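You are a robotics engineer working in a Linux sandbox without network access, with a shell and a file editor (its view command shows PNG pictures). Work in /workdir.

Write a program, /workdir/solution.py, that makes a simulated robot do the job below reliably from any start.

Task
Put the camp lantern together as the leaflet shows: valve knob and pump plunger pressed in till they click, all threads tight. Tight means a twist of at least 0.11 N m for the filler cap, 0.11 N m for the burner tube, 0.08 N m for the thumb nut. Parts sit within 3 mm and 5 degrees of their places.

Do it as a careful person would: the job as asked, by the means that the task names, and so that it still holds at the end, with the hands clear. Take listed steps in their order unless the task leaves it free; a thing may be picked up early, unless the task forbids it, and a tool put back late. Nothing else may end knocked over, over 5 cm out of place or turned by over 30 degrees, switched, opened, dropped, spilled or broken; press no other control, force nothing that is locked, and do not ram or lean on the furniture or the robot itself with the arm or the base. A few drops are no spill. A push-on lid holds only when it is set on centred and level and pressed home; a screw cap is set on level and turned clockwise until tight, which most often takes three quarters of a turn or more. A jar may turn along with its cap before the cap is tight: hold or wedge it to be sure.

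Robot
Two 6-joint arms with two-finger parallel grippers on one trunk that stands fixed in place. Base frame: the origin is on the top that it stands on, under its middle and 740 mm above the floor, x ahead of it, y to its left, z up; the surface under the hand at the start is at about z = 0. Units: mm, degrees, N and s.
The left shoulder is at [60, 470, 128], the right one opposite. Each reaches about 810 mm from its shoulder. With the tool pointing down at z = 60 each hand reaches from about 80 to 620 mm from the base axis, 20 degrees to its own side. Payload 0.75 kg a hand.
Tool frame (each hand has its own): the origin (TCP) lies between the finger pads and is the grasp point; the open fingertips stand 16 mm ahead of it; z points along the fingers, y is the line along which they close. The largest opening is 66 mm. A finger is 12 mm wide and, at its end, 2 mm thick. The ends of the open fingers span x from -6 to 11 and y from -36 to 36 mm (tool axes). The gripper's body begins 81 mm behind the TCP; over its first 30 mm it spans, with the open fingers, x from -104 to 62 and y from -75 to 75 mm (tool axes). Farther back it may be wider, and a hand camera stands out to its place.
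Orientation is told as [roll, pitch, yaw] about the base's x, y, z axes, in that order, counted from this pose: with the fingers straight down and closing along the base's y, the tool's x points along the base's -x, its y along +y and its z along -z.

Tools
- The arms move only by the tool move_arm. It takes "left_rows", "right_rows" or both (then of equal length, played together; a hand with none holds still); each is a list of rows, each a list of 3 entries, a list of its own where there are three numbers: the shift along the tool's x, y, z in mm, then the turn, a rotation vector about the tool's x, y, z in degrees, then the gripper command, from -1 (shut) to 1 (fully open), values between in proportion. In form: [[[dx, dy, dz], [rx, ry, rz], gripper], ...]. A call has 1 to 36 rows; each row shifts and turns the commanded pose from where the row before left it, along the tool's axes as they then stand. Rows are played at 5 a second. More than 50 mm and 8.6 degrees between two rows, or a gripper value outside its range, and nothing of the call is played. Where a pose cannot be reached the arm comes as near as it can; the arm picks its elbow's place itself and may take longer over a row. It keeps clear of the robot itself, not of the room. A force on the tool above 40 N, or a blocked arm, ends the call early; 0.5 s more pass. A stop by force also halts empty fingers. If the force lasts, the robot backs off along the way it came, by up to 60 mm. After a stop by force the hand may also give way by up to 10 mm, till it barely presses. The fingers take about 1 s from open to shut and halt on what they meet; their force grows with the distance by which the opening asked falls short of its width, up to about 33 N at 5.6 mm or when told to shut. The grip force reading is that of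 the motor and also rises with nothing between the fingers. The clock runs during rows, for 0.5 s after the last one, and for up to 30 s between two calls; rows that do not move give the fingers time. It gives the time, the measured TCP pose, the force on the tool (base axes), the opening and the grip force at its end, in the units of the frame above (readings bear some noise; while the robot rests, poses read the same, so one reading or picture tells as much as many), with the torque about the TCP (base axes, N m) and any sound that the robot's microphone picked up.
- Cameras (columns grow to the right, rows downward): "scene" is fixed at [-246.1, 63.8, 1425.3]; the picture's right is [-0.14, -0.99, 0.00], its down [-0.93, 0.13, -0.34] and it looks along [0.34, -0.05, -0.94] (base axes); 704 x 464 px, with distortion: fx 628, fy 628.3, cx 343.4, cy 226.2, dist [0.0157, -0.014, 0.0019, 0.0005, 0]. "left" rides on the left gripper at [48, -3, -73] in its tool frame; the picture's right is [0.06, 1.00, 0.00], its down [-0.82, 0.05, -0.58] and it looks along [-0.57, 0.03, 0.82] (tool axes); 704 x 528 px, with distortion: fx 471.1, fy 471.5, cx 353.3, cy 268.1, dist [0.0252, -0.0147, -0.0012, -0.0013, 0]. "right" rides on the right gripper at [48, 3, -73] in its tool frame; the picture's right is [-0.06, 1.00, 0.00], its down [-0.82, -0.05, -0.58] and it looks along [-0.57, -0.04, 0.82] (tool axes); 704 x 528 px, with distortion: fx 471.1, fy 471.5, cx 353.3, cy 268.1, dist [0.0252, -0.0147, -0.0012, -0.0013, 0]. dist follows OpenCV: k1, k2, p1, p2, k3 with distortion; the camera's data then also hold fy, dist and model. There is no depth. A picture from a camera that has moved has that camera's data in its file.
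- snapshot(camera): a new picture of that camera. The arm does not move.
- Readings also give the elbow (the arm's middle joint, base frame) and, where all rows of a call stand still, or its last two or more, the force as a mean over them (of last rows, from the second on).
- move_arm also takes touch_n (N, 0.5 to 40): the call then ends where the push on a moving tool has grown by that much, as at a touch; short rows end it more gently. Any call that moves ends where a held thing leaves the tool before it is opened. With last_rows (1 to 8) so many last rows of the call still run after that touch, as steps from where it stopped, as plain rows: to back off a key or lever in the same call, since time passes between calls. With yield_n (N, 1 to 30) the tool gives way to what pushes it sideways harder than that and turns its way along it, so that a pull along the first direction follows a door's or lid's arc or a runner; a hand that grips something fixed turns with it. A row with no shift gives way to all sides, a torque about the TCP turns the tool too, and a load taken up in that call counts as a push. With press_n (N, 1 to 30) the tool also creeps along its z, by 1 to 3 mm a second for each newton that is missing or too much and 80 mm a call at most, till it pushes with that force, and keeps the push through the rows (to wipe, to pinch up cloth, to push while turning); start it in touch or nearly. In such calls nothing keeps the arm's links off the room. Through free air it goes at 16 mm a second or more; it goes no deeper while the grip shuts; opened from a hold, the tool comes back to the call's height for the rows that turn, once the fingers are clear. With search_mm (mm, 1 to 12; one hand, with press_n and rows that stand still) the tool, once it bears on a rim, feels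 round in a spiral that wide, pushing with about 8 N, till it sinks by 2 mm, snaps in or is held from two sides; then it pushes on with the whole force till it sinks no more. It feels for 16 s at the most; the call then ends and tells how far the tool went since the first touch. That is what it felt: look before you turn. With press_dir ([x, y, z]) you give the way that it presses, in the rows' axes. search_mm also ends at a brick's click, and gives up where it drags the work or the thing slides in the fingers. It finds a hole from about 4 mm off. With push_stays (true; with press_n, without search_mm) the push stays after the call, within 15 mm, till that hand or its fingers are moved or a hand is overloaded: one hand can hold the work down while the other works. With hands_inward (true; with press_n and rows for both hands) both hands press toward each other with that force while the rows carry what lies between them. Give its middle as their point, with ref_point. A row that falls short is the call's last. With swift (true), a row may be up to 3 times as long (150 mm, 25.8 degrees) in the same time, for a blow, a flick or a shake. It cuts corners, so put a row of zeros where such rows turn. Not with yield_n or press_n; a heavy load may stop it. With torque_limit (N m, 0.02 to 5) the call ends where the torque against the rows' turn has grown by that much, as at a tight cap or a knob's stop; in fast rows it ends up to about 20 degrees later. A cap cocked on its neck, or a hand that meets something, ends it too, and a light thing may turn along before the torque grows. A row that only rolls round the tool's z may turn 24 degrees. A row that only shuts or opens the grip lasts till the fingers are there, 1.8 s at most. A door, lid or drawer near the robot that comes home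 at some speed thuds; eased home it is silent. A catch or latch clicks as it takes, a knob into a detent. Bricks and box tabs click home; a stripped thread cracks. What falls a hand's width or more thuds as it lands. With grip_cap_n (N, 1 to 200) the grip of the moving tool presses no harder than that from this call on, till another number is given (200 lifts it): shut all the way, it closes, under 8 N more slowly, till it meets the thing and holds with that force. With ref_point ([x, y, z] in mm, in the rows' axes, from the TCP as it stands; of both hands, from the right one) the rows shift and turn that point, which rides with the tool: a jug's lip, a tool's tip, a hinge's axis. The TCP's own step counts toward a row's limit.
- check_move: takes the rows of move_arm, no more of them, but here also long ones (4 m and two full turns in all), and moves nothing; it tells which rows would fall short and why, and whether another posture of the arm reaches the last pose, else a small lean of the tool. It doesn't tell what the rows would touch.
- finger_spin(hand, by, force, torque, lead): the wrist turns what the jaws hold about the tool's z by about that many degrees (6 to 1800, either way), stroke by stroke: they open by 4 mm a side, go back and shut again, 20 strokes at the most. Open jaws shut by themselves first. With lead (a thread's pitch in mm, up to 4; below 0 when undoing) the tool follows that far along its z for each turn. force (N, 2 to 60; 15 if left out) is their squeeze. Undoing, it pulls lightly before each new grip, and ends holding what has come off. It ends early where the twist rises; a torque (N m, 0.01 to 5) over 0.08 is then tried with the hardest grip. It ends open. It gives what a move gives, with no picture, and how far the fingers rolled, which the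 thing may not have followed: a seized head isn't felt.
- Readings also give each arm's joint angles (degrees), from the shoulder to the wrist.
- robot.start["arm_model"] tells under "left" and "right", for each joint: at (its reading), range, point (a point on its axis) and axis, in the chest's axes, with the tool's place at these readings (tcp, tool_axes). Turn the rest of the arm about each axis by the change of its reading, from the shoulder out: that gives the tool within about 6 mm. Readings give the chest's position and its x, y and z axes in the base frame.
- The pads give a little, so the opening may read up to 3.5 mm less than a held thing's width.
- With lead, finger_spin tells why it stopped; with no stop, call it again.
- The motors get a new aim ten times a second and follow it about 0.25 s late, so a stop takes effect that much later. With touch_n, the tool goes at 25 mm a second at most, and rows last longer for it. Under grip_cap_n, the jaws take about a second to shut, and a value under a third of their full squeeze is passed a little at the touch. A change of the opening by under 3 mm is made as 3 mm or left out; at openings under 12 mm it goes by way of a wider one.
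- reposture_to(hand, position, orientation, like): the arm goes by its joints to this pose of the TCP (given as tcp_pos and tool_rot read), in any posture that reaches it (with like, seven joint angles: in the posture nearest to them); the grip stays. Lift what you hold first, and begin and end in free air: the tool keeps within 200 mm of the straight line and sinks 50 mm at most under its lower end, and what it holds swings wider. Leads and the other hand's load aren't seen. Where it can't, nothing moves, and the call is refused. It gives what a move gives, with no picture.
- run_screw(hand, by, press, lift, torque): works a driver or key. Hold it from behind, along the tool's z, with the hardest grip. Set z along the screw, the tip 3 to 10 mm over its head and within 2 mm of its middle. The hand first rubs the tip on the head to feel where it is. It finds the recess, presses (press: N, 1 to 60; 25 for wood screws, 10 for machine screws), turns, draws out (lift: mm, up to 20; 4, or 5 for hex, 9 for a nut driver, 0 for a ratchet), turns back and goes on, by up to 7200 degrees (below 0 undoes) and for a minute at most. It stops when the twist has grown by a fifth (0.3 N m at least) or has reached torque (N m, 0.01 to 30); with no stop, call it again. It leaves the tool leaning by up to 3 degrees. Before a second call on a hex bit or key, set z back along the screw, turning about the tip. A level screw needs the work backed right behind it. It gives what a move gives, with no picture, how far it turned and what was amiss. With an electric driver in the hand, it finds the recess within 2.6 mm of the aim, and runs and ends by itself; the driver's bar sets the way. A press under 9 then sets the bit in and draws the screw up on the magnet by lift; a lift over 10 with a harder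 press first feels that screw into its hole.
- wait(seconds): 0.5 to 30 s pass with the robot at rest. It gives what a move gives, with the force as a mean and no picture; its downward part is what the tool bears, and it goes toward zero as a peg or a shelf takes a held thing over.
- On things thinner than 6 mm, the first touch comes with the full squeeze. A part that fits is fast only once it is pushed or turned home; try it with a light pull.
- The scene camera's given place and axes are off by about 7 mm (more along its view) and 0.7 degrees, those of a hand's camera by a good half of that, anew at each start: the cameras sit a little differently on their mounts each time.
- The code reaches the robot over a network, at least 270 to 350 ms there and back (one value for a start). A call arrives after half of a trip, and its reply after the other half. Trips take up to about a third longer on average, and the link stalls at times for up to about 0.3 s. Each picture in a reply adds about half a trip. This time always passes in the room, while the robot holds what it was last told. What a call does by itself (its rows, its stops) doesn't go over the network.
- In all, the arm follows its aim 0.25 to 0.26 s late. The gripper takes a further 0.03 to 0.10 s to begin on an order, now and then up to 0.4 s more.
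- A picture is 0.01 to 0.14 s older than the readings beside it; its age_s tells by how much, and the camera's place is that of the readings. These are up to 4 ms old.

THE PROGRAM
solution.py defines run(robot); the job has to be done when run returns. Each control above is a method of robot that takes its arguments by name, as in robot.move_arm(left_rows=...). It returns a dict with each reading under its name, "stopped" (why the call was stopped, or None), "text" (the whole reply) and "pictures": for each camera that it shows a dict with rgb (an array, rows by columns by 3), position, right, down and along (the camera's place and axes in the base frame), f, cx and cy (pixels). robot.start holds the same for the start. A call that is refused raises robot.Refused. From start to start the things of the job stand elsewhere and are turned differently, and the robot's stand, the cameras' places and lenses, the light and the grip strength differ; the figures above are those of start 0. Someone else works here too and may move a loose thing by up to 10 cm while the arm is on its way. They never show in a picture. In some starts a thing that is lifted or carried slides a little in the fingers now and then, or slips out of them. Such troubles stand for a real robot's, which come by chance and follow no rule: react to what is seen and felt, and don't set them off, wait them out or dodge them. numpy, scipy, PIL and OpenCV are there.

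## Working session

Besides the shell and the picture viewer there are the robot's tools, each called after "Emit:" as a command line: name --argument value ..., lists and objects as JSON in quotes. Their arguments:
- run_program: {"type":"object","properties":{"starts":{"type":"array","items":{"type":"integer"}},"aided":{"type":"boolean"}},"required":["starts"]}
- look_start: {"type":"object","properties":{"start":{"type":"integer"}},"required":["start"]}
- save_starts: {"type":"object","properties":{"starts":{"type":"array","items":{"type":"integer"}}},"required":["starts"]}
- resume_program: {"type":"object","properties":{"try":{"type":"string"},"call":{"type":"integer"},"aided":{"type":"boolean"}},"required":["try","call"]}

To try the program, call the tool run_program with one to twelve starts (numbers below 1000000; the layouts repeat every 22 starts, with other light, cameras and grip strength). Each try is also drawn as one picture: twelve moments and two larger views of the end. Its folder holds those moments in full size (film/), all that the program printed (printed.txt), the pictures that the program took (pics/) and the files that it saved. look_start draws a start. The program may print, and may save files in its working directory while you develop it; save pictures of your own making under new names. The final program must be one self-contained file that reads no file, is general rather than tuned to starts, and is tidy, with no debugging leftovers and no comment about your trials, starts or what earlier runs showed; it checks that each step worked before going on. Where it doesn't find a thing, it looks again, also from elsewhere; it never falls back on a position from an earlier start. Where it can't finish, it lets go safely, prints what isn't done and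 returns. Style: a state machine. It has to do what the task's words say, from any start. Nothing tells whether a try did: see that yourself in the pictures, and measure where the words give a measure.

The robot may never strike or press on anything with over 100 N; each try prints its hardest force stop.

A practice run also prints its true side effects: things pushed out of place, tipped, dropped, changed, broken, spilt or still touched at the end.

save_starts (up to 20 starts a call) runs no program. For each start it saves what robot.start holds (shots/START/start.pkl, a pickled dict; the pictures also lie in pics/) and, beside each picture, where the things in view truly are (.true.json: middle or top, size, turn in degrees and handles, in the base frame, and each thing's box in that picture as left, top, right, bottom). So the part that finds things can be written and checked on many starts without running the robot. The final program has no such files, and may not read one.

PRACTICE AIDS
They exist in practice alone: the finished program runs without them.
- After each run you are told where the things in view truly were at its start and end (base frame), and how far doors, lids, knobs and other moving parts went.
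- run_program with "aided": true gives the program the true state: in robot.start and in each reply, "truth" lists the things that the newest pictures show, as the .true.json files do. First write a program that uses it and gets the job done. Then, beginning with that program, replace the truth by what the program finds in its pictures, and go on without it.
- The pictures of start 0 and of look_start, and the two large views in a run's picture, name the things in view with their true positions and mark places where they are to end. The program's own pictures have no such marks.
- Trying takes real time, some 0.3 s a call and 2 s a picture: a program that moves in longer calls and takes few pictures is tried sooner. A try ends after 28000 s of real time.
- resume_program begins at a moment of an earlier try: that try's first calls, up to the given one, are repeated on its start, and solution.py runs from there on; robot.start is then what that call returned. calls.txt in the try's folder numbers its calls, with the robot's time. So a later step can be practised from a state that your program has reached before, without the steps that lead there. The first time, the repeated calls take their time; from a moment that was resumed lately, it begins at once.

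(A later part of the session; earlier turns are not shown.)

Emit:
run_program --starts '[66,69,71,72,73,74,77,80,82,84]' --aided true

```text
start 66: the program ran to its end; ended at 2076 s after 993 calls; force stops 0; side effects: none; picture: runs/029_start66/film.png
truly, at the start (base frame, mm): lantern tank middle [283.0, -91.0, 70.0], turned -22.0 degrees; steel collar middle [415.0, 246.0, 25.0], turned 58.0 degrees; burner pan middle [226.0, -442.0, 13.0], turned 50.0 degrees; mesh mantle middle [220.0, 236.0, 29.0], turned 71.0 degrees; lantern globe middle [419.0, -290.0, 56.0], turned 6.0 degrees; globe guard middle [412.0, -437.0, 53.0], turned -169.0 degrees; lantern hood middle [242.0, -287.0, 19.0], turned -90.0 degrees; filler cap middle [290.0, 174.0, 16.0], turned 61.0 degrees; valve knob middle [174.0, 178.0, 13.0], turned 166.0 degrees; pump plunger middle [317.0, 97.0, 16.0], turned 107.0 degrees; burner tube middle [360.0, 80.0, 71.0], turned -90.0 degrees; thumb nut middle [222.0, 60.0, 19.0], turned 83.0 degrees; green parts board middle [295.0, 150.0, 12.0], turned -90.0 degrees; blue parts board middle [310.0, -360.0, 3.0], turned -90.0 degrees; lantern leaflet middle [583.0, 203.0, 133.0], turned -90.0 degrees; teal t-shirt middle [569.0, -312.0, 30.0], its own corners (two of the hem, then the upper outer ends) [[577.0, -351.0, 4.0], [522.0, -338.0, 1.0], [565.0, -250.0, 1.0], [635.0, -375.0, 1.0]], the middle of its top edge [611.0, -315.0, 3.0], 20% lying open
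truly, at the end (base frame, mm): lantern tank middle [281.0, -95.0, 70.0], turned -23.0 degrees; steel collar middle [280.0, -96.0, 91.0], turned -46.0 degrees; burner pan middle [280.0, -95.0, 119.0], turned 89.0 degrees; mesh mantle middle [220.0, 236.0, 29.0], turned 71.0 degrees; lantern globe middle [419.0, -290.0, 56.0], turned 6.0 degrees; globe guard middle [412.0, -437.0, 53.0], turned -169.0 degrees; lantern hood middle [242.0, -287.0, 19.0], turned -90.0 degrees; filler cap middle [232.0, -74.0, 80.0], turned -68.0 degrees; valve knob middle [260.0, -144.0, 80.0], turned 173.0 degrees; burner tube middle [281.0, -95.0, 191.0], turned -122.0 degrees; thumb nut middle [222.0, 60.0, 19.0], turned 83.0 degrees; blue parts board middle [310.0, -360.0, 3.0], turned -90.0 degrees; yellow plug middle [172.0, -553.0, 6.0], turned -130.0 degrees; yellow plug lead middle [304.0, -567.0, 2.0]; yellow plug middle [172.0, -581.0, 6.0], turned 109.0 degrees; green parts board middle [295.0, 151.0, 12.0], turned -90.0 degrees
burner tube: the fingers did not close on it
burner tube: the burner tube is not to be seen
burner tube: the burner tube is not to be seen
burner tube: the burner tube is not to be seen
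burner tube: the burner tube is not to be seen
burner tube: the burner tube is not to be seen
burner tube: the burner tube is not to be seen
burner tube: the burner tube is not to be seen
burner tube: the burner tube is not to be seen
burner tube: the burner tube is not to be seen
burner tube: the burner tube is not to be seen
Not done: burner tube, mesh mantle, lantern globe, globe guard, lantern hood, thumb nut
calls 993 real 2039 cpu 422 MB 323 left ['burner tube']

start 69: the program ran to its end; ended at 996 s after 530 calls; force stops 0; side effects: none; picture: runs/029_start69/film.png
truly, at the start (base frame, mm): lantern tank middle [381.0, -106.0, 70.0], turned 6.0 degrees; steel collar middle [355.0, 210.0, 27.0], turned -90.0 degrees; burner pan middle [260.0, -472.0, 13.0], turned 179.0 degrees; mesh mantle middle [226.0, 247.0, 29.0], turned 84.0 degrees; lantern globe middle [380.0, -285.0, 56.0], turned -90.0 degrees; globe guard middle [402.0, -399.0, 53.0], turned 178.0 degrees; lantern hood middle [223.0, -293.0, 19.0], turned -98.0 degrees; filler cap middle [281.0, 156.0, 16.0], turned 75.0 degrees; valve knob middle [169.0, 199.0, 10.0], turned 52.0 degrees; pump plunger middle [328.0, 125.0, 16.0], turned 67.0 degrees; burner tube middle [360.0, 80.0, 71.0], turned -90.0 degrees; thumb nut middle [225.0, 80.0, 19.0], turned -90.0 degrees; green parts board middle [295.0, 150.0, 12.0], turned -90.0 degrees; lantern leaflet middle [575.0, 215.0, 133.0], turned -90.0 degrees; blue parts board middle [310.0, -360.0, 3.0], turned -90.0 degrees; teal t-shirt middle [569.0, -313.0, 30.0], its own corners (two of the hem, then the upper outer ends) [[577.0, -351.0, 4.0], [522.0, -338.0, 1.0], [565.0, -250.0, 1.0], [635.0, -375.0, 1.0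]], the middle of its top edge [611.0, -315.0, 3.0], 20% lying open
truly, at the end (base frame, mm): lantern tank middle [340.0, -127.0, 70.0], turned 7.0 degrees; steel collar middle [355.0, 210.0, 27.0], turned -90.0 degrees; burner pan middle [260.0, -472.0, 13.0], turned 179.0 degrees; mesh mantle middle [226.0, 247.0, 29.0], turned 84.0 degrees; lantern globe middle [380.0, -285.0, 56.0], turned -90.0 degrees; globe guard middle [402.0, -399.0, 53.0], turned 178.0 degrees; lantern hood middle [223.0, -293.0, 19.0], turned -98.0 degrees; filler cap middle [281.0, 156.0, 16.0], turned 75.0 degrees; valve knob middle [90.0, 141.0, 10.0], turned 52.0 degrees; pump plunger middle [393.0, -120.0, 53.0], turned 33.0 degrees; burner tube middle [360.0, 80.0, 71.0], turned -90.0 degrees; thumb nut middle [225.0, 80.0, 19.0], turned -90.0 degrees; blue parts board middle [310.0, -360.0, 3.0], turned -90.0 degrees; yellow plug middle [172.0, -553.0, 6.0], turned -130.0 degrees; yellow plug lead middle [304.0, -567.0, 2.0]; yellow plug middle [172.0, -581.0, 6.0], turned 109.0 degrees
valve knob: it is gone from under the hand
valve knob: the valve knob is not to be seen
valve knob: the valve knob is not to be seen
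valve knob: the valve knob is not to be seen
valve knob: the valve knob is not to be seen
valve knob: the valve knob is not to be seen
valve knob: the valve knob is not to be seen
valve knob: the valve knob is not to be seen
valve knob: the valve knob is not to be seen
valve knob: the valve knob is not to be seen
valve knob: the valve knob is not to be seen
Not done: valve knob, filler cap, steel collar, burner pan, burner tube, mesh mantle, lantern globe, globe guard, lantern hood, thumb nut
calls 530 real 979 cpu 121 MB 323 left ['valve knob']

start 71: the program ran to its end; ended at 1650 s after 941 calls; force stops 0; side effects: none; picture: runs/029_start71/film.png
truly, at the start (base frame, mm): lantern tank middle [305.0, -91.0, 70.0], turned 19.0 degrees; steel collar middle [436.0, 273.0, 25.0], turned -146.0 degrees; burner pan middle [284.0, -428.0, 13.0], turned -90.0 degrees; mesh mantle middle [340.0, 80.0, 29.0], turned -90.0 degrees; lantern globe middle [445.0, -305.0, 56.0], turned -164.0 degrees; globe guard middle [429.0, -428.0, 53.0], turned -90.0 degrees; lantern hood middle [290.0, -280.0, 19.0], turned -90.0 degrees; filler cap middle [281.0, 157.0, 16.0], turned 98.0 degrees; valve knob middle [225.0, 184.0, 13.0], turned -11.0 degrees; pump plunger middle [336.0, 235.0, 16.0], turned -180.0 degrees; burner tube middle [410.0, 80.0, 71.0], turned -90.0 degrees; thumb nut middle [392.0, 124.0, 19.0], turned 81.0 degrees; green parts board middle [345.0, 150.0, 12.0], turned -90.0 degrees; blue parts board middle [358.0, -353.0, 3.0], turned -90.0 degrees; lantern leaflet middle [629.0, 213.0, 133.0], turned -91.0 degrees; teal t-shirt middle [619.0, -312.0, 30.0], its own corners (two of the hem, then the upper outer ends) [[627.0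, -351.0, 4.0], [572.0, -338.0, 1.0], [615.0, -250.0, 1.0], [685.0, -375.0, 1.0]], the middle of its top edge [661.0, -315.0, 3.0], 20% lying open
truly, at the end (base frame, mm): lantern tank middle [300.0, -94.0, 70.0], turned 20.0 degrees; steel collar middle [300.0, -95.0, 91.0], turned 94.0 degrees; burner pan middle [300.0, -95.0, 119.0], turned -33.0 degrees; mesh mantle middle [299.0, -94.0, 168.0], turned -87.0 degrees; lantern globe middle [299.0, -95.0, 166.0], turned -124.0 degrees; globe guard middle [299.0, -96.0, 163.0], turned -31.0 degrees; lantern hood middle [300.0, -94.0, 229.0], turned -75.0 degrees; filler cap middle [250.0, -112.0, 80.0], turned 60.0 degrees; valve knob middle [318.0, -145.0, 80.0], turned -69.0 degrees; pump plunger middle [350.0, -77.0, 53.0], turned 37.0 degrees; burner tube middle [300.0, -95.0, 191.0], turned -138.0 degrees; thumb nut middle [300.0, -95.0, 254.0], turned 71.0 degrees; blue parts board middle [358.0, -353.0, 3.0], turned -90.0 degrees; yellow plug middle [222.0, -553.0, 6.0], turned -130.0 degrees; yellow plug middle [222.0, -581.0, 6.0], turned 109.0 degrees; yellow plug lead middle [354.0, -567.0, 2.0]
valve knob: it is not in the fingers as it should be
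The lantern is put together.
calls 941 real 1682 cpu 172 MB 323 left []

start 72: the program ran to its end; ended at 1654 s after 927 calls; force stops 0; side effects: none; picture: runs/029_start72/film.png
truly, at the start (base frame, mm): lantern tank middle [333.0, -102.0, 70.0], turned 170.0 degrees; steel collar middle [467.0, 236.0, 25.0], turned 90.0 degrees; burner pan middle [285.0, -435.0, 13.0], turned -90.0 degrees; mesh mantle middle [380.0, 149.0, 29.0], turned 41.0 degrees; lantern globe middle [463.0, -295.0, 56.0], turned 89.0 degrees; globe guard middle [439.0, -470.0, 53.0], turned -87.0 degrees; lantern hood middle [292.0, -287.0, 19.0], turned -90.0 degrees; filler cap middle [230.0, 226.0, 14.0], turned 78.0 degrees; valve knob middle [311.0, 223.0, 16.0], turned 37.0 degrees; pump plunger middle [456.0, 137.0, 13.0], turned 25.0 degrees; burner tube middle [410.0, 80.0, 71.0], turned -90.0 degrees; thumb nut middle [251.0, 84.0, 19.0], turned 74.0 degrees; green parts board middle [345.0, 150.0, 12.0], turned -90.0 degrees; lantern leaflet middle [625.0, 215.0, 133.0], turned -90.0 degrees; blue parts board middle [360.0, -360.0, 3.0], turned -90.0 degrees; teal t-shirt middle [619.0, -313.0, 30.0], its own corners (two of the hem, then the upper outer ends) [[627.0, -351.0, 4.0], [572.0, -338.0, 1.0], [615.0, -250.0, 1.0], [685.0, -375.0, 1.0]], the middle of its top edge [661.0, -315.0, 3.0], 20% lying open
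truly, at the end (base frame, mm): lantern tank middle [335.0, -107.0, 70.0], turned 164.0 degrees; steel collar middle [335.0, -107.0, 91.0], turned 24.0 degrees; burner pan middle [336.0, -107.0, 119.0], turned -49.0 degrees; mesh mantle middle [336.0, -107.0, 168.0], turned -29.0 degrees; lantern globe middle [336.0, -108.0, 166.0], turned 133.0 degrees; globe guard middle [335.0, -109.0, 163.0], turned -30.0 degrees; lantern hood middle [335.0, -107.0, 228.0], turned -80.0 degrees; filler cap middle [386.0, -122.0, 80.0], turned -67.0 degrees; valve knob middle [350.0, -55.0, 80.0], turned -9.0 degrees; pump plunger middle [285.0, -92.0, 53.0], turned -12.0 degrees; burner tube middle [335.0, -107.0, 191.0], turned 177.0 degrees; thumb nut middle [335.0, -107.0, 254.0], turned 1.0 degrees; blue parts board middle [360.0, -360.0, 3.0], turned -90.0 degrees; yellow plug middle [222.0, -553.0, 6.0], turned -130.0 degrees; yellow plug middle [222.0, -581.0, 6.0], turned 109.0 degrees; yellow plug lead middle [354.0, -567.0, 2.0]
The lantern is put together.
calls 927 real 1653 cpu 174 MB 323 left []

start 73: the program ran to its end; ended at 1545 s after 878 calls; force stops 6, the hardest at 45 N; side effects: none; picture: runs/029_start73/film.png
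truly, at the start (base frame, mm): lantern tank middle [322.0, -96.0, 70.0], turned -67.0 degrees; steel collar middle [405.0, 267.0, 26.0], turned 102.0 degrees; burner pan middle [279.0, -455.0, 13.0], turned -111.0 degrees; mesh mantle middle [340.0, 80.0, 29.0], turned -90.0 degrees; lantern globe middle [464.0, -278.0, 56.0], turned 13.0 degrees; globe guard middle [427.0, -469.0, 53.0], turned 14.0 degrees; lantern hood middle [292.0, -287.0, 19.0], turned -90.0 degrees; filler cap middle [316.0, 225.0, 16.0], turned 52.0 degrees; valve knob middle [280.0, 100.0, 16.0], turned 3.0 degrees; pump plunger middle [420.0, -44.0, 10.0], turned -92.0 degrees; burner tube middle [410.0, 80.0, 71.0], turned -90.0 degrees; thumb nut middle [420.0, 179.0, 19.0], turned -16.0 degrees; green parts board middle [345.0, 150.0, 12.0], turned -90.0 degrees; lantern leaflet middle [620.0, 195.0, 133.0], turned -87.0 degrees; blue parts board middle [360.0, -360.0, 3.0], turned -90.0 degrees; teal t-shirt middle [619.0, -313.0, 30.0], its own corners (two of the hem, then the upper outer ends) [[627.0, -351.0, 4.0], [572.0, -338.0, 1.0], [615.0, -250.0, 1.0], [685.0, -375.0, 1.0]], the middle of its top edge [661.0, -315.0, 3.0], 20% lying open
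truly, at the end (base frame, mm): lantern tank middle [294.0, -114.0, 70.0], turned -53.0 degrees; steel collar middle [294.0, -114.0, 91.0], turned -50.0 degrees; burner pan middle [294.0, -114.0, 119.0], turned -53.0 degrees; mesh mantle middle [339.0, 82.0, 29.0], turned -90.0 degrees; lantern globe middle [464.0, -278.0, 56.0], turned 13.0 degrees; globe guard middle [427.0, -469.0, 53.0], turned 14.0 degrees; lantern hood middle [292.0, -287.0, 19.0], turned -90.0 degrees; filler cap middle [262.0, -71.0, 80.0], turned 48.0 degrees; valve knob middle [250.0, -146.0, 80.0], turned -25.0 degrees; pump plunger middle [325.0, -156.0, 53.0], turned -55.0 degrees; burner tube middle [294.0, -114.0, 191.0], turned -131.0 degrees; thumb nut middle [419.0, 181.0, 19.0], turned -16.0 degrees; blue parts board middle [360.0, -360.0, 3.0], turned -90.0 degrees; yellow plug middle [222.0, -581.0, 6.0], turned 109.0 degrees; yellow plug lead middle [354.0, -567.0, 2.0]; white plug middle [222.0, -601.0, 6.0], turned 129.0 degrees
burner tube: the lantern is not where it was
burner tube: the tank is not to be seen
burner tube: it is gone from under the hand
burner tube: the right arm fell short: stopped in row 2 (right hand): the force on the tool passed its limit at 40 N (the readings are from after the stop); the commanded pose is now the measured one
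burner tube: the right arm fell short: stopped in row 2 (right hand): the force on the tool passed its limit at 40 N (the readings are from after the stop); the commanded pose is now the measured one
burner tube: the right arm fell short: stopped in row 4 (right hand): the force on the tool passed its limit at 45 N (the readings are from after the stop); the commanded pose is now the measured one
burner tube: it is gone from under the hand
burner tube: the burner tube is not to be seen
burner tube: the right arm fell short: stopped in row 4 (right hand): the force on the tool passed its limit at 40 N (the readings are from after the stop); the commanded pose is now the measured one
burner tube: the right arm fell short: stopped in row 5 (right hand): the force on the tool passed its limit at 40 N (the readings are from after the stop); the commanded pose is now the measured one
burner tube: the right arm fell short: stopped in row 5 (right hand): the force on the tool passed its limit at 40 N (the readings are from after the stop); the commanded pose is now the measured one
Not done: burner tube, mesh mantle, lantern globe, globe guard, lantern hood, thumb nut
calls 878 real 1568 cpu 180 MB 323 left ['burner tube']

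start 74: the program ran to its end; ended at 2454 s after 1353 calls; force stops 0; side effects: none; picture: runs/029_start74/film.png
truly, at the start (base frame, mm): lantern tank middle [346.0, -92.0, 70.0], turned 94.0 degrees; steel collar middle [438.0, 264.0, 25.0], turned -179.0 degrees; burner pan middle [309.0, -457.0, 13.0], turned -176.0 degrees; mesh mantle middle [454.0, 63.0, 29.0], turned -174.0 degrees; lantern globe middle [430.0, -285.0, 56.0], turned -90.0 degrees; globe guard middle [451.0, -464.0, 53.0], turned 158.0 degrees; lantern hood middle [234.0, -269.0, 19.0], turned -86.0 degrees; filler cap middle [338.0, 207.0, 16.0], turned -1.0 degrees; valve knob middle [352.0, 139.0, 16.0], turned 140.0 degrees; pump plunger middle [404.0, 131.0, 16.0], turned 7.0 degrees; burner tube middle [410.0, 80.0, 71.0], turned -90.0 degrees; thumb nut middle [275.0, 80.0, 19.0], turned -90.0 degrees; green parts board middle [345.0, 150.0, 12.0], turned -90.0 degrees; lantern leaflet middle [627.0, 141.0, 133.0], turned -89.0 degrees; blue parts board middle [360.0, -360.0, 3.0], turned -90.0 degrees; teal t-shirt middle [619.0, -313.0, 30.0], its own corners (two of the hem, then the upper outer ends) [[627.0, -351.0, 4.0], [572.0, -338.0, 1.0], [615.0, -250.0, 1.0], [685.0, -375.0, 1.0]], the middle of its top edge [661.0, -315.0, 3.0], 20% lying open
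truly, at the end (base frame, mm): lantern tank middle [349.0, -112.0, 70.0], turned 71.0 degrees; steel collar middle [349.0, -112.0, 91.0], turned 82.0 degrees; burner pan middle [349.0, -112.0, 119.0], turned -123.0 degrees; mesh mantle middle [348.0, -112.0, 168.0], turned -137.0 degrees; lantern globe middle [136.0, -194.0, 50.0], turned 34.0 degrees; globe guard middle [451.0, -464.0, 53.0], turned 158.0 degrees; lantern hood middle [234.0, -269.0, 19.0], turned -86.0 degrees; filler cap middle [332.0, -162.0, 80.0], turned -34.0 degrees; valve knob middle [400.0, -129.0, 80.0], turned -30.0 degrees; pump plunger middle [366.0, -62.0, 53.0], turned 46.0 degrees; burner tube middle [349.0, -112.0, 191.0], turned -175.0 degrees; thumb nut middle [274.0, 81.0, 19.0], turned -90.0 degrees; blue parts board middle [360.0, -360.0, 3.0], turned -90.0 degrees; yellow plug middle [222.0, -553.0, 6.0], turned -130.0 degrees; yellow plug middle [222.0, -581.0, 6.0], turned 109.0 degrees; yellow plug lead middle [354.0, -567.0, 2.0]
valve knob: it is gone from under the hand
filler cap: the lantern is not where it was
lantern globe: it does not go on
lantern globe: the tank is not to be seen
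lantern globe: the tank is not to be seen
lantern globe: the tank is not to be seen
lantern globe: the tank is not to be seen
lantern globe: the tank is not to be seen
lantern globe: the tank is not to be seen
lantern globe: the tank is not to be seen
lantern globe: the tank is not to be seen
lantern globe: the tank is not to be seen
lantern globe: the tank is not to be seen
Not done: lantern globe, globe guard, lantern hood, thumb nut
calls 1353 real 2479 cpu 274 MB 323 left ['lantern globe']

start 77: the program ran to its end; ended at 1681 s after 1003 calls; force stops 1, the hardest at 42 N; side effects: none; picture: runs/029_start77/film.png
truly, at the start (base frame, mm): lantern tank middle [393.0, -93.0, 70.0], turned -84.0 degrees; steel collar middle [397.0, 268.0, 26.0], turned 87.0 degrees; burner pan middle [286.0, -455.0, 13.0], turned 55.0 degrees; mesh mantle middle [387.0, 189.0, 29.0], turned 3.0 degrees; lantern globe middle [430.0, -285.0, 56.0], turned -90.0 degrees; globe guard middle [447.0, -448.0, 53.0], turned 176.0 degrees; lantern hood middle [292.0, -287.0, 19.0], turned -90.0 degrees; filler cap middle [312.0, 213.0, 16.0], turned -79.0 degrees; valve knob middle [227.0, 148.0, 14.0], turned 93.0 degrees; pump plunger middle [359.0, 142.0, 16.0], turned -105.0 degrees; burner tube middle [410.0, 80.0, 71.0], turned -90.0 degrees; thumb nut middle [251.0, 232.0, 19.0], turned 130.0 degrees; green parts board middle [345.0, 150.0, 12.0], turned -90.0 degrees; blue parts board middle [360.0, -360.0, 3.0], turned -90.0 degrees; lantern leaflet middle [631.0, 171.0, 133.0], turned -90.0 degrees; teal t-shirt middle [619.0, -313.0, 30.0], its own corners (two of the hem, then the upper outer ends) [[627.0, -351.0, 4.0], [572.0, -338.0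, 1.0], [615.0, -250.0, 1.0], [685.0, -375.0, 1.0]], the middle of its top edge [661.0, -315.0, 3.0], 20% lying open
truly, at the end (base frame, mm): lantern tank middle [319.0, -119.0, 70.0], turned -85.0 degrees; steel collar middle [320.0, -120.0, 91.0], turned -62.0 degrees; burner pan middle [320.0, -119.0, 119.0], turned 96.0 degrees; mesh mantle middle [320.0, -119.0, 168.0], turned -83.0 degrees; lantern globe middle [320.0, -119.0, 166.0], turned -57.0 degrees; globe guard middle [318.0, -120.0, 163.0], turned -156.0 degrees; lantern hood middle [320.0, -118.0, 229.0], turned -85.0 degrees; filler cap middle [315.0, -66.0, 80.0], turned -118.0 degrees; valve knob middle [266.0, -124.0, 80.0], turned 32.0 degrees; pump plunger middle [324.0, -172.0, 53.0], turned 96.0 degrees; burner tube middle [319.0, -119.0, 191.0], turned -145.0 degrees; thumb nut middle [319.0, -119.0, 254.0], turned 67.0 degrees; blue parts board middle [360.0, -360.0, 3.0], turned -90.0 degrees; yellow plug lead middle [354.0, -567.0, 2.0]; green parts board middle [345.0, 150.0, 12.0], turned -90.0 degrees; white plug middle [222.0, -629.0, 6.0], turned 104.0 degrees
The lantern is put together.
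calls 1003 real 1716 cpu 179 MB 323 left []

start 80: the program ran to its end; ended at 1656 s after 936 calls; force stops 0; side effects: none; picture: runs/029_start80/film.png
truly, at the start (base frame, mm): lantern tank middle [341.0, -92.0, 70.0], turned -169.0 degrees; steel collar middle [385.0, 254.0, 27.0], turned -52.0 degrees; burner pan middle [282.0, -449.0, 13.0], turned -91.0 degrees; mesh mantle middle [365.0, 46.0, 29.0], turned 165.0 degrees; lantern globe middle [430.0, -302.0, 56.0], turned -91.0 degrees; globe guard middle [450.0, -471.0, 53.0], turned 4.0 degrees; lantern hood middle [259.0, -295.0, 19.0], turned -27.0 degrees; filler cap middle [223.0, 131.0, 13.0], turned -158.0 degrees; valve knob middle [320.0, 144.0, 16.0], turned -93.0 degrees; pump plunger middle [436.0, 162.0, 16.0], turned 93.0 degrees; burner tube middle [410.0, 80.0, 71.0], turned -90.0 degrees; thumb nut middle [275.0, 80.0, 19.0], turned -90.0 degrees; green parts board middle [345.0, 150.0, 12.0], turned -90.0 degrees; blue parts board middle [358.0, -375.0, 3.0], turned -91.0 degrees; lantern leaflet middle [627.0, 212.0, 133.0], turned -88.0 degrees; teal t-shirt middle [619.0, -312.0, 30.0], its own corners (two of the hem, then the upper outer ends) [[627.0, -351.0, 4.0], [572.0, -338.0, 1.0], [615.0, -250.0, 1.0], [685.0, -375.0, 1.0]], the middle of its top edge [661.0, -315.0, 3.0], 20% lying open
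truly, at the end (base frame, mm): lantern tank middle [322.0, -112.0, 70.0], turned -174.0 degrees; steel collar middle [322.0, -112.0, 91.0], turned -41.0 degrees; burner pan middle [322.0, -111.0, 119.0], turned -54.0 degrees; mesh mantle middle [322.0, -112.0, 168.0], turned -163.0 degrees; lantern globe middle [322.0, -112.0, 166.0], turned -52.0 degrees; globe guard middle [321.0, -112.0, 163.0], turned 75.0 degrees; lantern hood middle [323.0, -112.0, 229.0], turned -34.0 degrees; filler cap middle [375.0, -106.0, 80.0], turned 123.0 degrees; valve knob middle [317.0, -58.0, 80.0], turned -84.0 degrees; pump plunger middle [270.0, -117.0, 53.0], turned 41.0 degrees; burner tube middle [322.0, -112.0, 191.0], turned -173.0 degrees; thumb nut middle [322.0, -112.0, 254.0], turned -163.0 degrees; blue parts board middle [359.0, -375.0, 3.0], turned -91.0 degrees; yellow plug middle [222.0, -553.0, 6.0], turned -130.0 degrees; yellow plug middle [222.0, -581.0, 6.0], turned 109.0 degrees; yellow plug lead middle [354.0, -567.0, 2.0]
The lantern is put together.
calls 936 real 1712 cpu 174 MB 321 left []

start 82: the program ran to its end; ended at 2064 s after 1241 calls; force stops 0; side effects: none; picture: runs/029_start82/film.png
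truly, at the start (base frame, mm): lantern tank middle [352.0, -84.0, 70.0], turned -16.0 degrees; steel collar middle [427.0, 240.0, 27.0], turned -17.0 degrees; burner pan middle [278.0, -426.0, 13.0], turned -92.0 degrees; mesh mantle middle [359.0, 136.0, 29.0], turned 127.0 degrees; lantern globe middle [439.0, -321.0, 56.0], turned -138.0 degrees; globe guard middle [408.0, -461.0, 53.0], turned 93.0 degrees; lantern hood middle [291.0, -278.0, 19.0], turned -92.0 degrees; filler cap middle [312.0, 219.0, 16.0], turned -120.0 degrees; valve knob middle [224.0, 202.0, 13.0], turned 8.0 degrees; pump plunger middle [284.0, 76.0, 16.0], turned 20.0 degrees; burner tube middle [410.0, 80.0, 71.0], turned -90.0 degrees; thumb nut middle [468.0, 50.0, 15.0], turned 89.0 degrees; green parts board middle [345.0, 150.0, 12.0], turned -90.0 degrees; lantern leaflet middle [629.0, 216.0, 133.0], turned -89.0 degrees; blue parts board middle [356.0, -354.0, 3.0], turned -92.0 degrees; teal t-shirt middle [619.0, -313.0, 30.0], its own corners (two of the hem, then the upper outer ends) [[627.0, -351.0, 4.0], [572.0, -338.0, 1.0], [615.0, -250.0, 1.0], [685.0, -375.0, 1.0]], the middle of its top edge [661.0, -315.0, 3.0], 20% lying open
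truly, at the end (base frame, mm): lantern tank middle [300.0, -91.0, 70.0], turned -26.0 degrees; steel collar middle [301.0, -91.0, 91.0], turned -13.0 degrees; burner pan middle [300.0, -92.0, 119.0], turned -55.0 degrees; mesh mantle middle [301.0, -91.0, 168.0], turned 127.0 degrees; lantern globe middle [301.0, -91.0, 166.0], turned -105.0 degrees; globe guard middle [298.0, -92.0, 163.0], turned 152.0 degrees; lantern hood middle [301.0, -91.0, 229.0], turned -78.0 degrees; filler cap middle [253.0, -68.0, 80.0], turned 176.0 degrees; valve knob middle [276.0, -140.0, 80.0], turned -97.0 degrees; burner tube middle [300.0, -91.0, 191.0], turned -162.0 degrees; thumb nut middle [300.0, -91.0, 254.0], turned -72.0 degrees; blue parts board middle [356.0, -354.0, 3.0], turned -92.0 degrees; yellow plug middle [222.0, -553.0, 6.0], turned -130.0 degrees; yellow plug middle [222.0, -581.0, 6.0], turned 109.0 degrees; yellow plug lead middle [354.0, -567.0, 2.0]; white plug middle [222.0, -601.0, 6.0], turned 129.0 degrees
pump plunger: it does not go on
pump plunger: it does not go on
The lantern is put together.
calls 1241 real 2071 cpu 237 MB 323 left []

start 84: the program ran to its end; ended at 1781 s after 1041 calls; force stops 0; side effects: none; picture: runs/029_start84/film.png
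truly, at the start (base frame, mm): lantern tank middle [379.0, -86.0, 70.0], turned 1.0 degrees; steel collar middle [450.0, 239.0, 26.0], turned -60.0 degrees; burner pan middle [293.0, -438.0, 13.0], turned -89.0 degrees; mesh mantle middle [365.0, 150.0, 29.0], turned -90.0 degrees; lantern globe middle [435.0, -285.0, 56.0], turned -89.0 degrees; globe guard middle [438.0, -435.0, 53.0], turned -89.0 degrees; lantern hood middle [275.0, -275.0, 19.0], turned -53.0 degrees; filler cap middle [314.0, 229.0, 16.0], turned 179.0 degrees; valve knob middle [304.0, 168.0, 16.0], turned 60.0 degrees; pump plunger middle [383.0, 210.0, 16.0], turned 84.0 degrees; burner tube middle [410.0, 80.0, 71.0], turned -90.0 degrees; thumb nut middle [463.0, 84.0, 16.0], turned 70.0 degrees; green parts board middle [345.0, 150.0, 12.0], turned -90.0 degrees; blue parts board middle [367.0, -362.0, 3.0], turned -89.0 degrees; lantern leaflet middle [629.0, 90.0, 133.0], turned -90.0 degrees; teal t-shirt middle [619.0, -312.0, 30.0], its own corners (two of the hem, then the upper outer ends) [[627.0, -351.0, 4.0], [572.0, -338.0, 1.0], [615.0, -250.0, 1.0], [685.0, -375.0, 1.0]], the middle of its top edge [661.0, -315.0, 3.0], 20% lying open
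truly, at the end (base frame, mm): lantern tank middle [326.0, -114.0, 70.0], turned -12.0 degrees; steel collar middle [326.0, -114.0, 91.0], turned -131.0 degrees; burner pan middle [325.0, -114.0, 119.0], turned -72.0 degrees; mesh mantle middle [326.0, -115.0, 168.0], turned -102.0 degrees; lantern globe middle [326.0, -115.0, 166.0], turned -30.0 degrees; globe guard middle [325.0, -115.0, 163.0], turned -11.0 degrees; lantern hood middle [326.0, -114.0, 229.0], turned -35.0 degrees; filler cap middle [274.0, -104.0, 80.0], turned 95.0 degrees; valve knob middle [315.0, -167.0, 80.0], turned -30.0 degrees; burner tube middle [326.0, -114.0, 191.0], turned -162.0 degrees; thumb nut middle [326.0, -114.0, 254.0], turned -88.0 degrees; blue parts board middle [367.0, -362.0, 3.0], turned -89.0 degrees; yellow plug middle [222.0, -553.0, 6.0], turned -130.0 degrees; yellow plug middle [222.0, -581.0, 6.0], turned 109.0 degrees; yellow plug lead middle [354.0, -567.0, 2.0]; white plug middle [222.0, -601.0, 6.0], turned 129.0 degrees
The lantern is put together.
calls 1041 real 1810 cpu 177 MB 323 left []
```

```bash
cd /workdir; wc -l src/*.py
```

```text
    90 src/10_head.py
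   231 src/20_shapes.py
   118 src/30_chain.py
   201 src/40_view.py
   260 src/50_world.py
   119 src/60_room.py
   316 src/70_arm.py
   387 src/80_plan.py
   179 src/84_find.py
   237 src/85_eyes.py
   486 src/90_job.py
  2624 total
```

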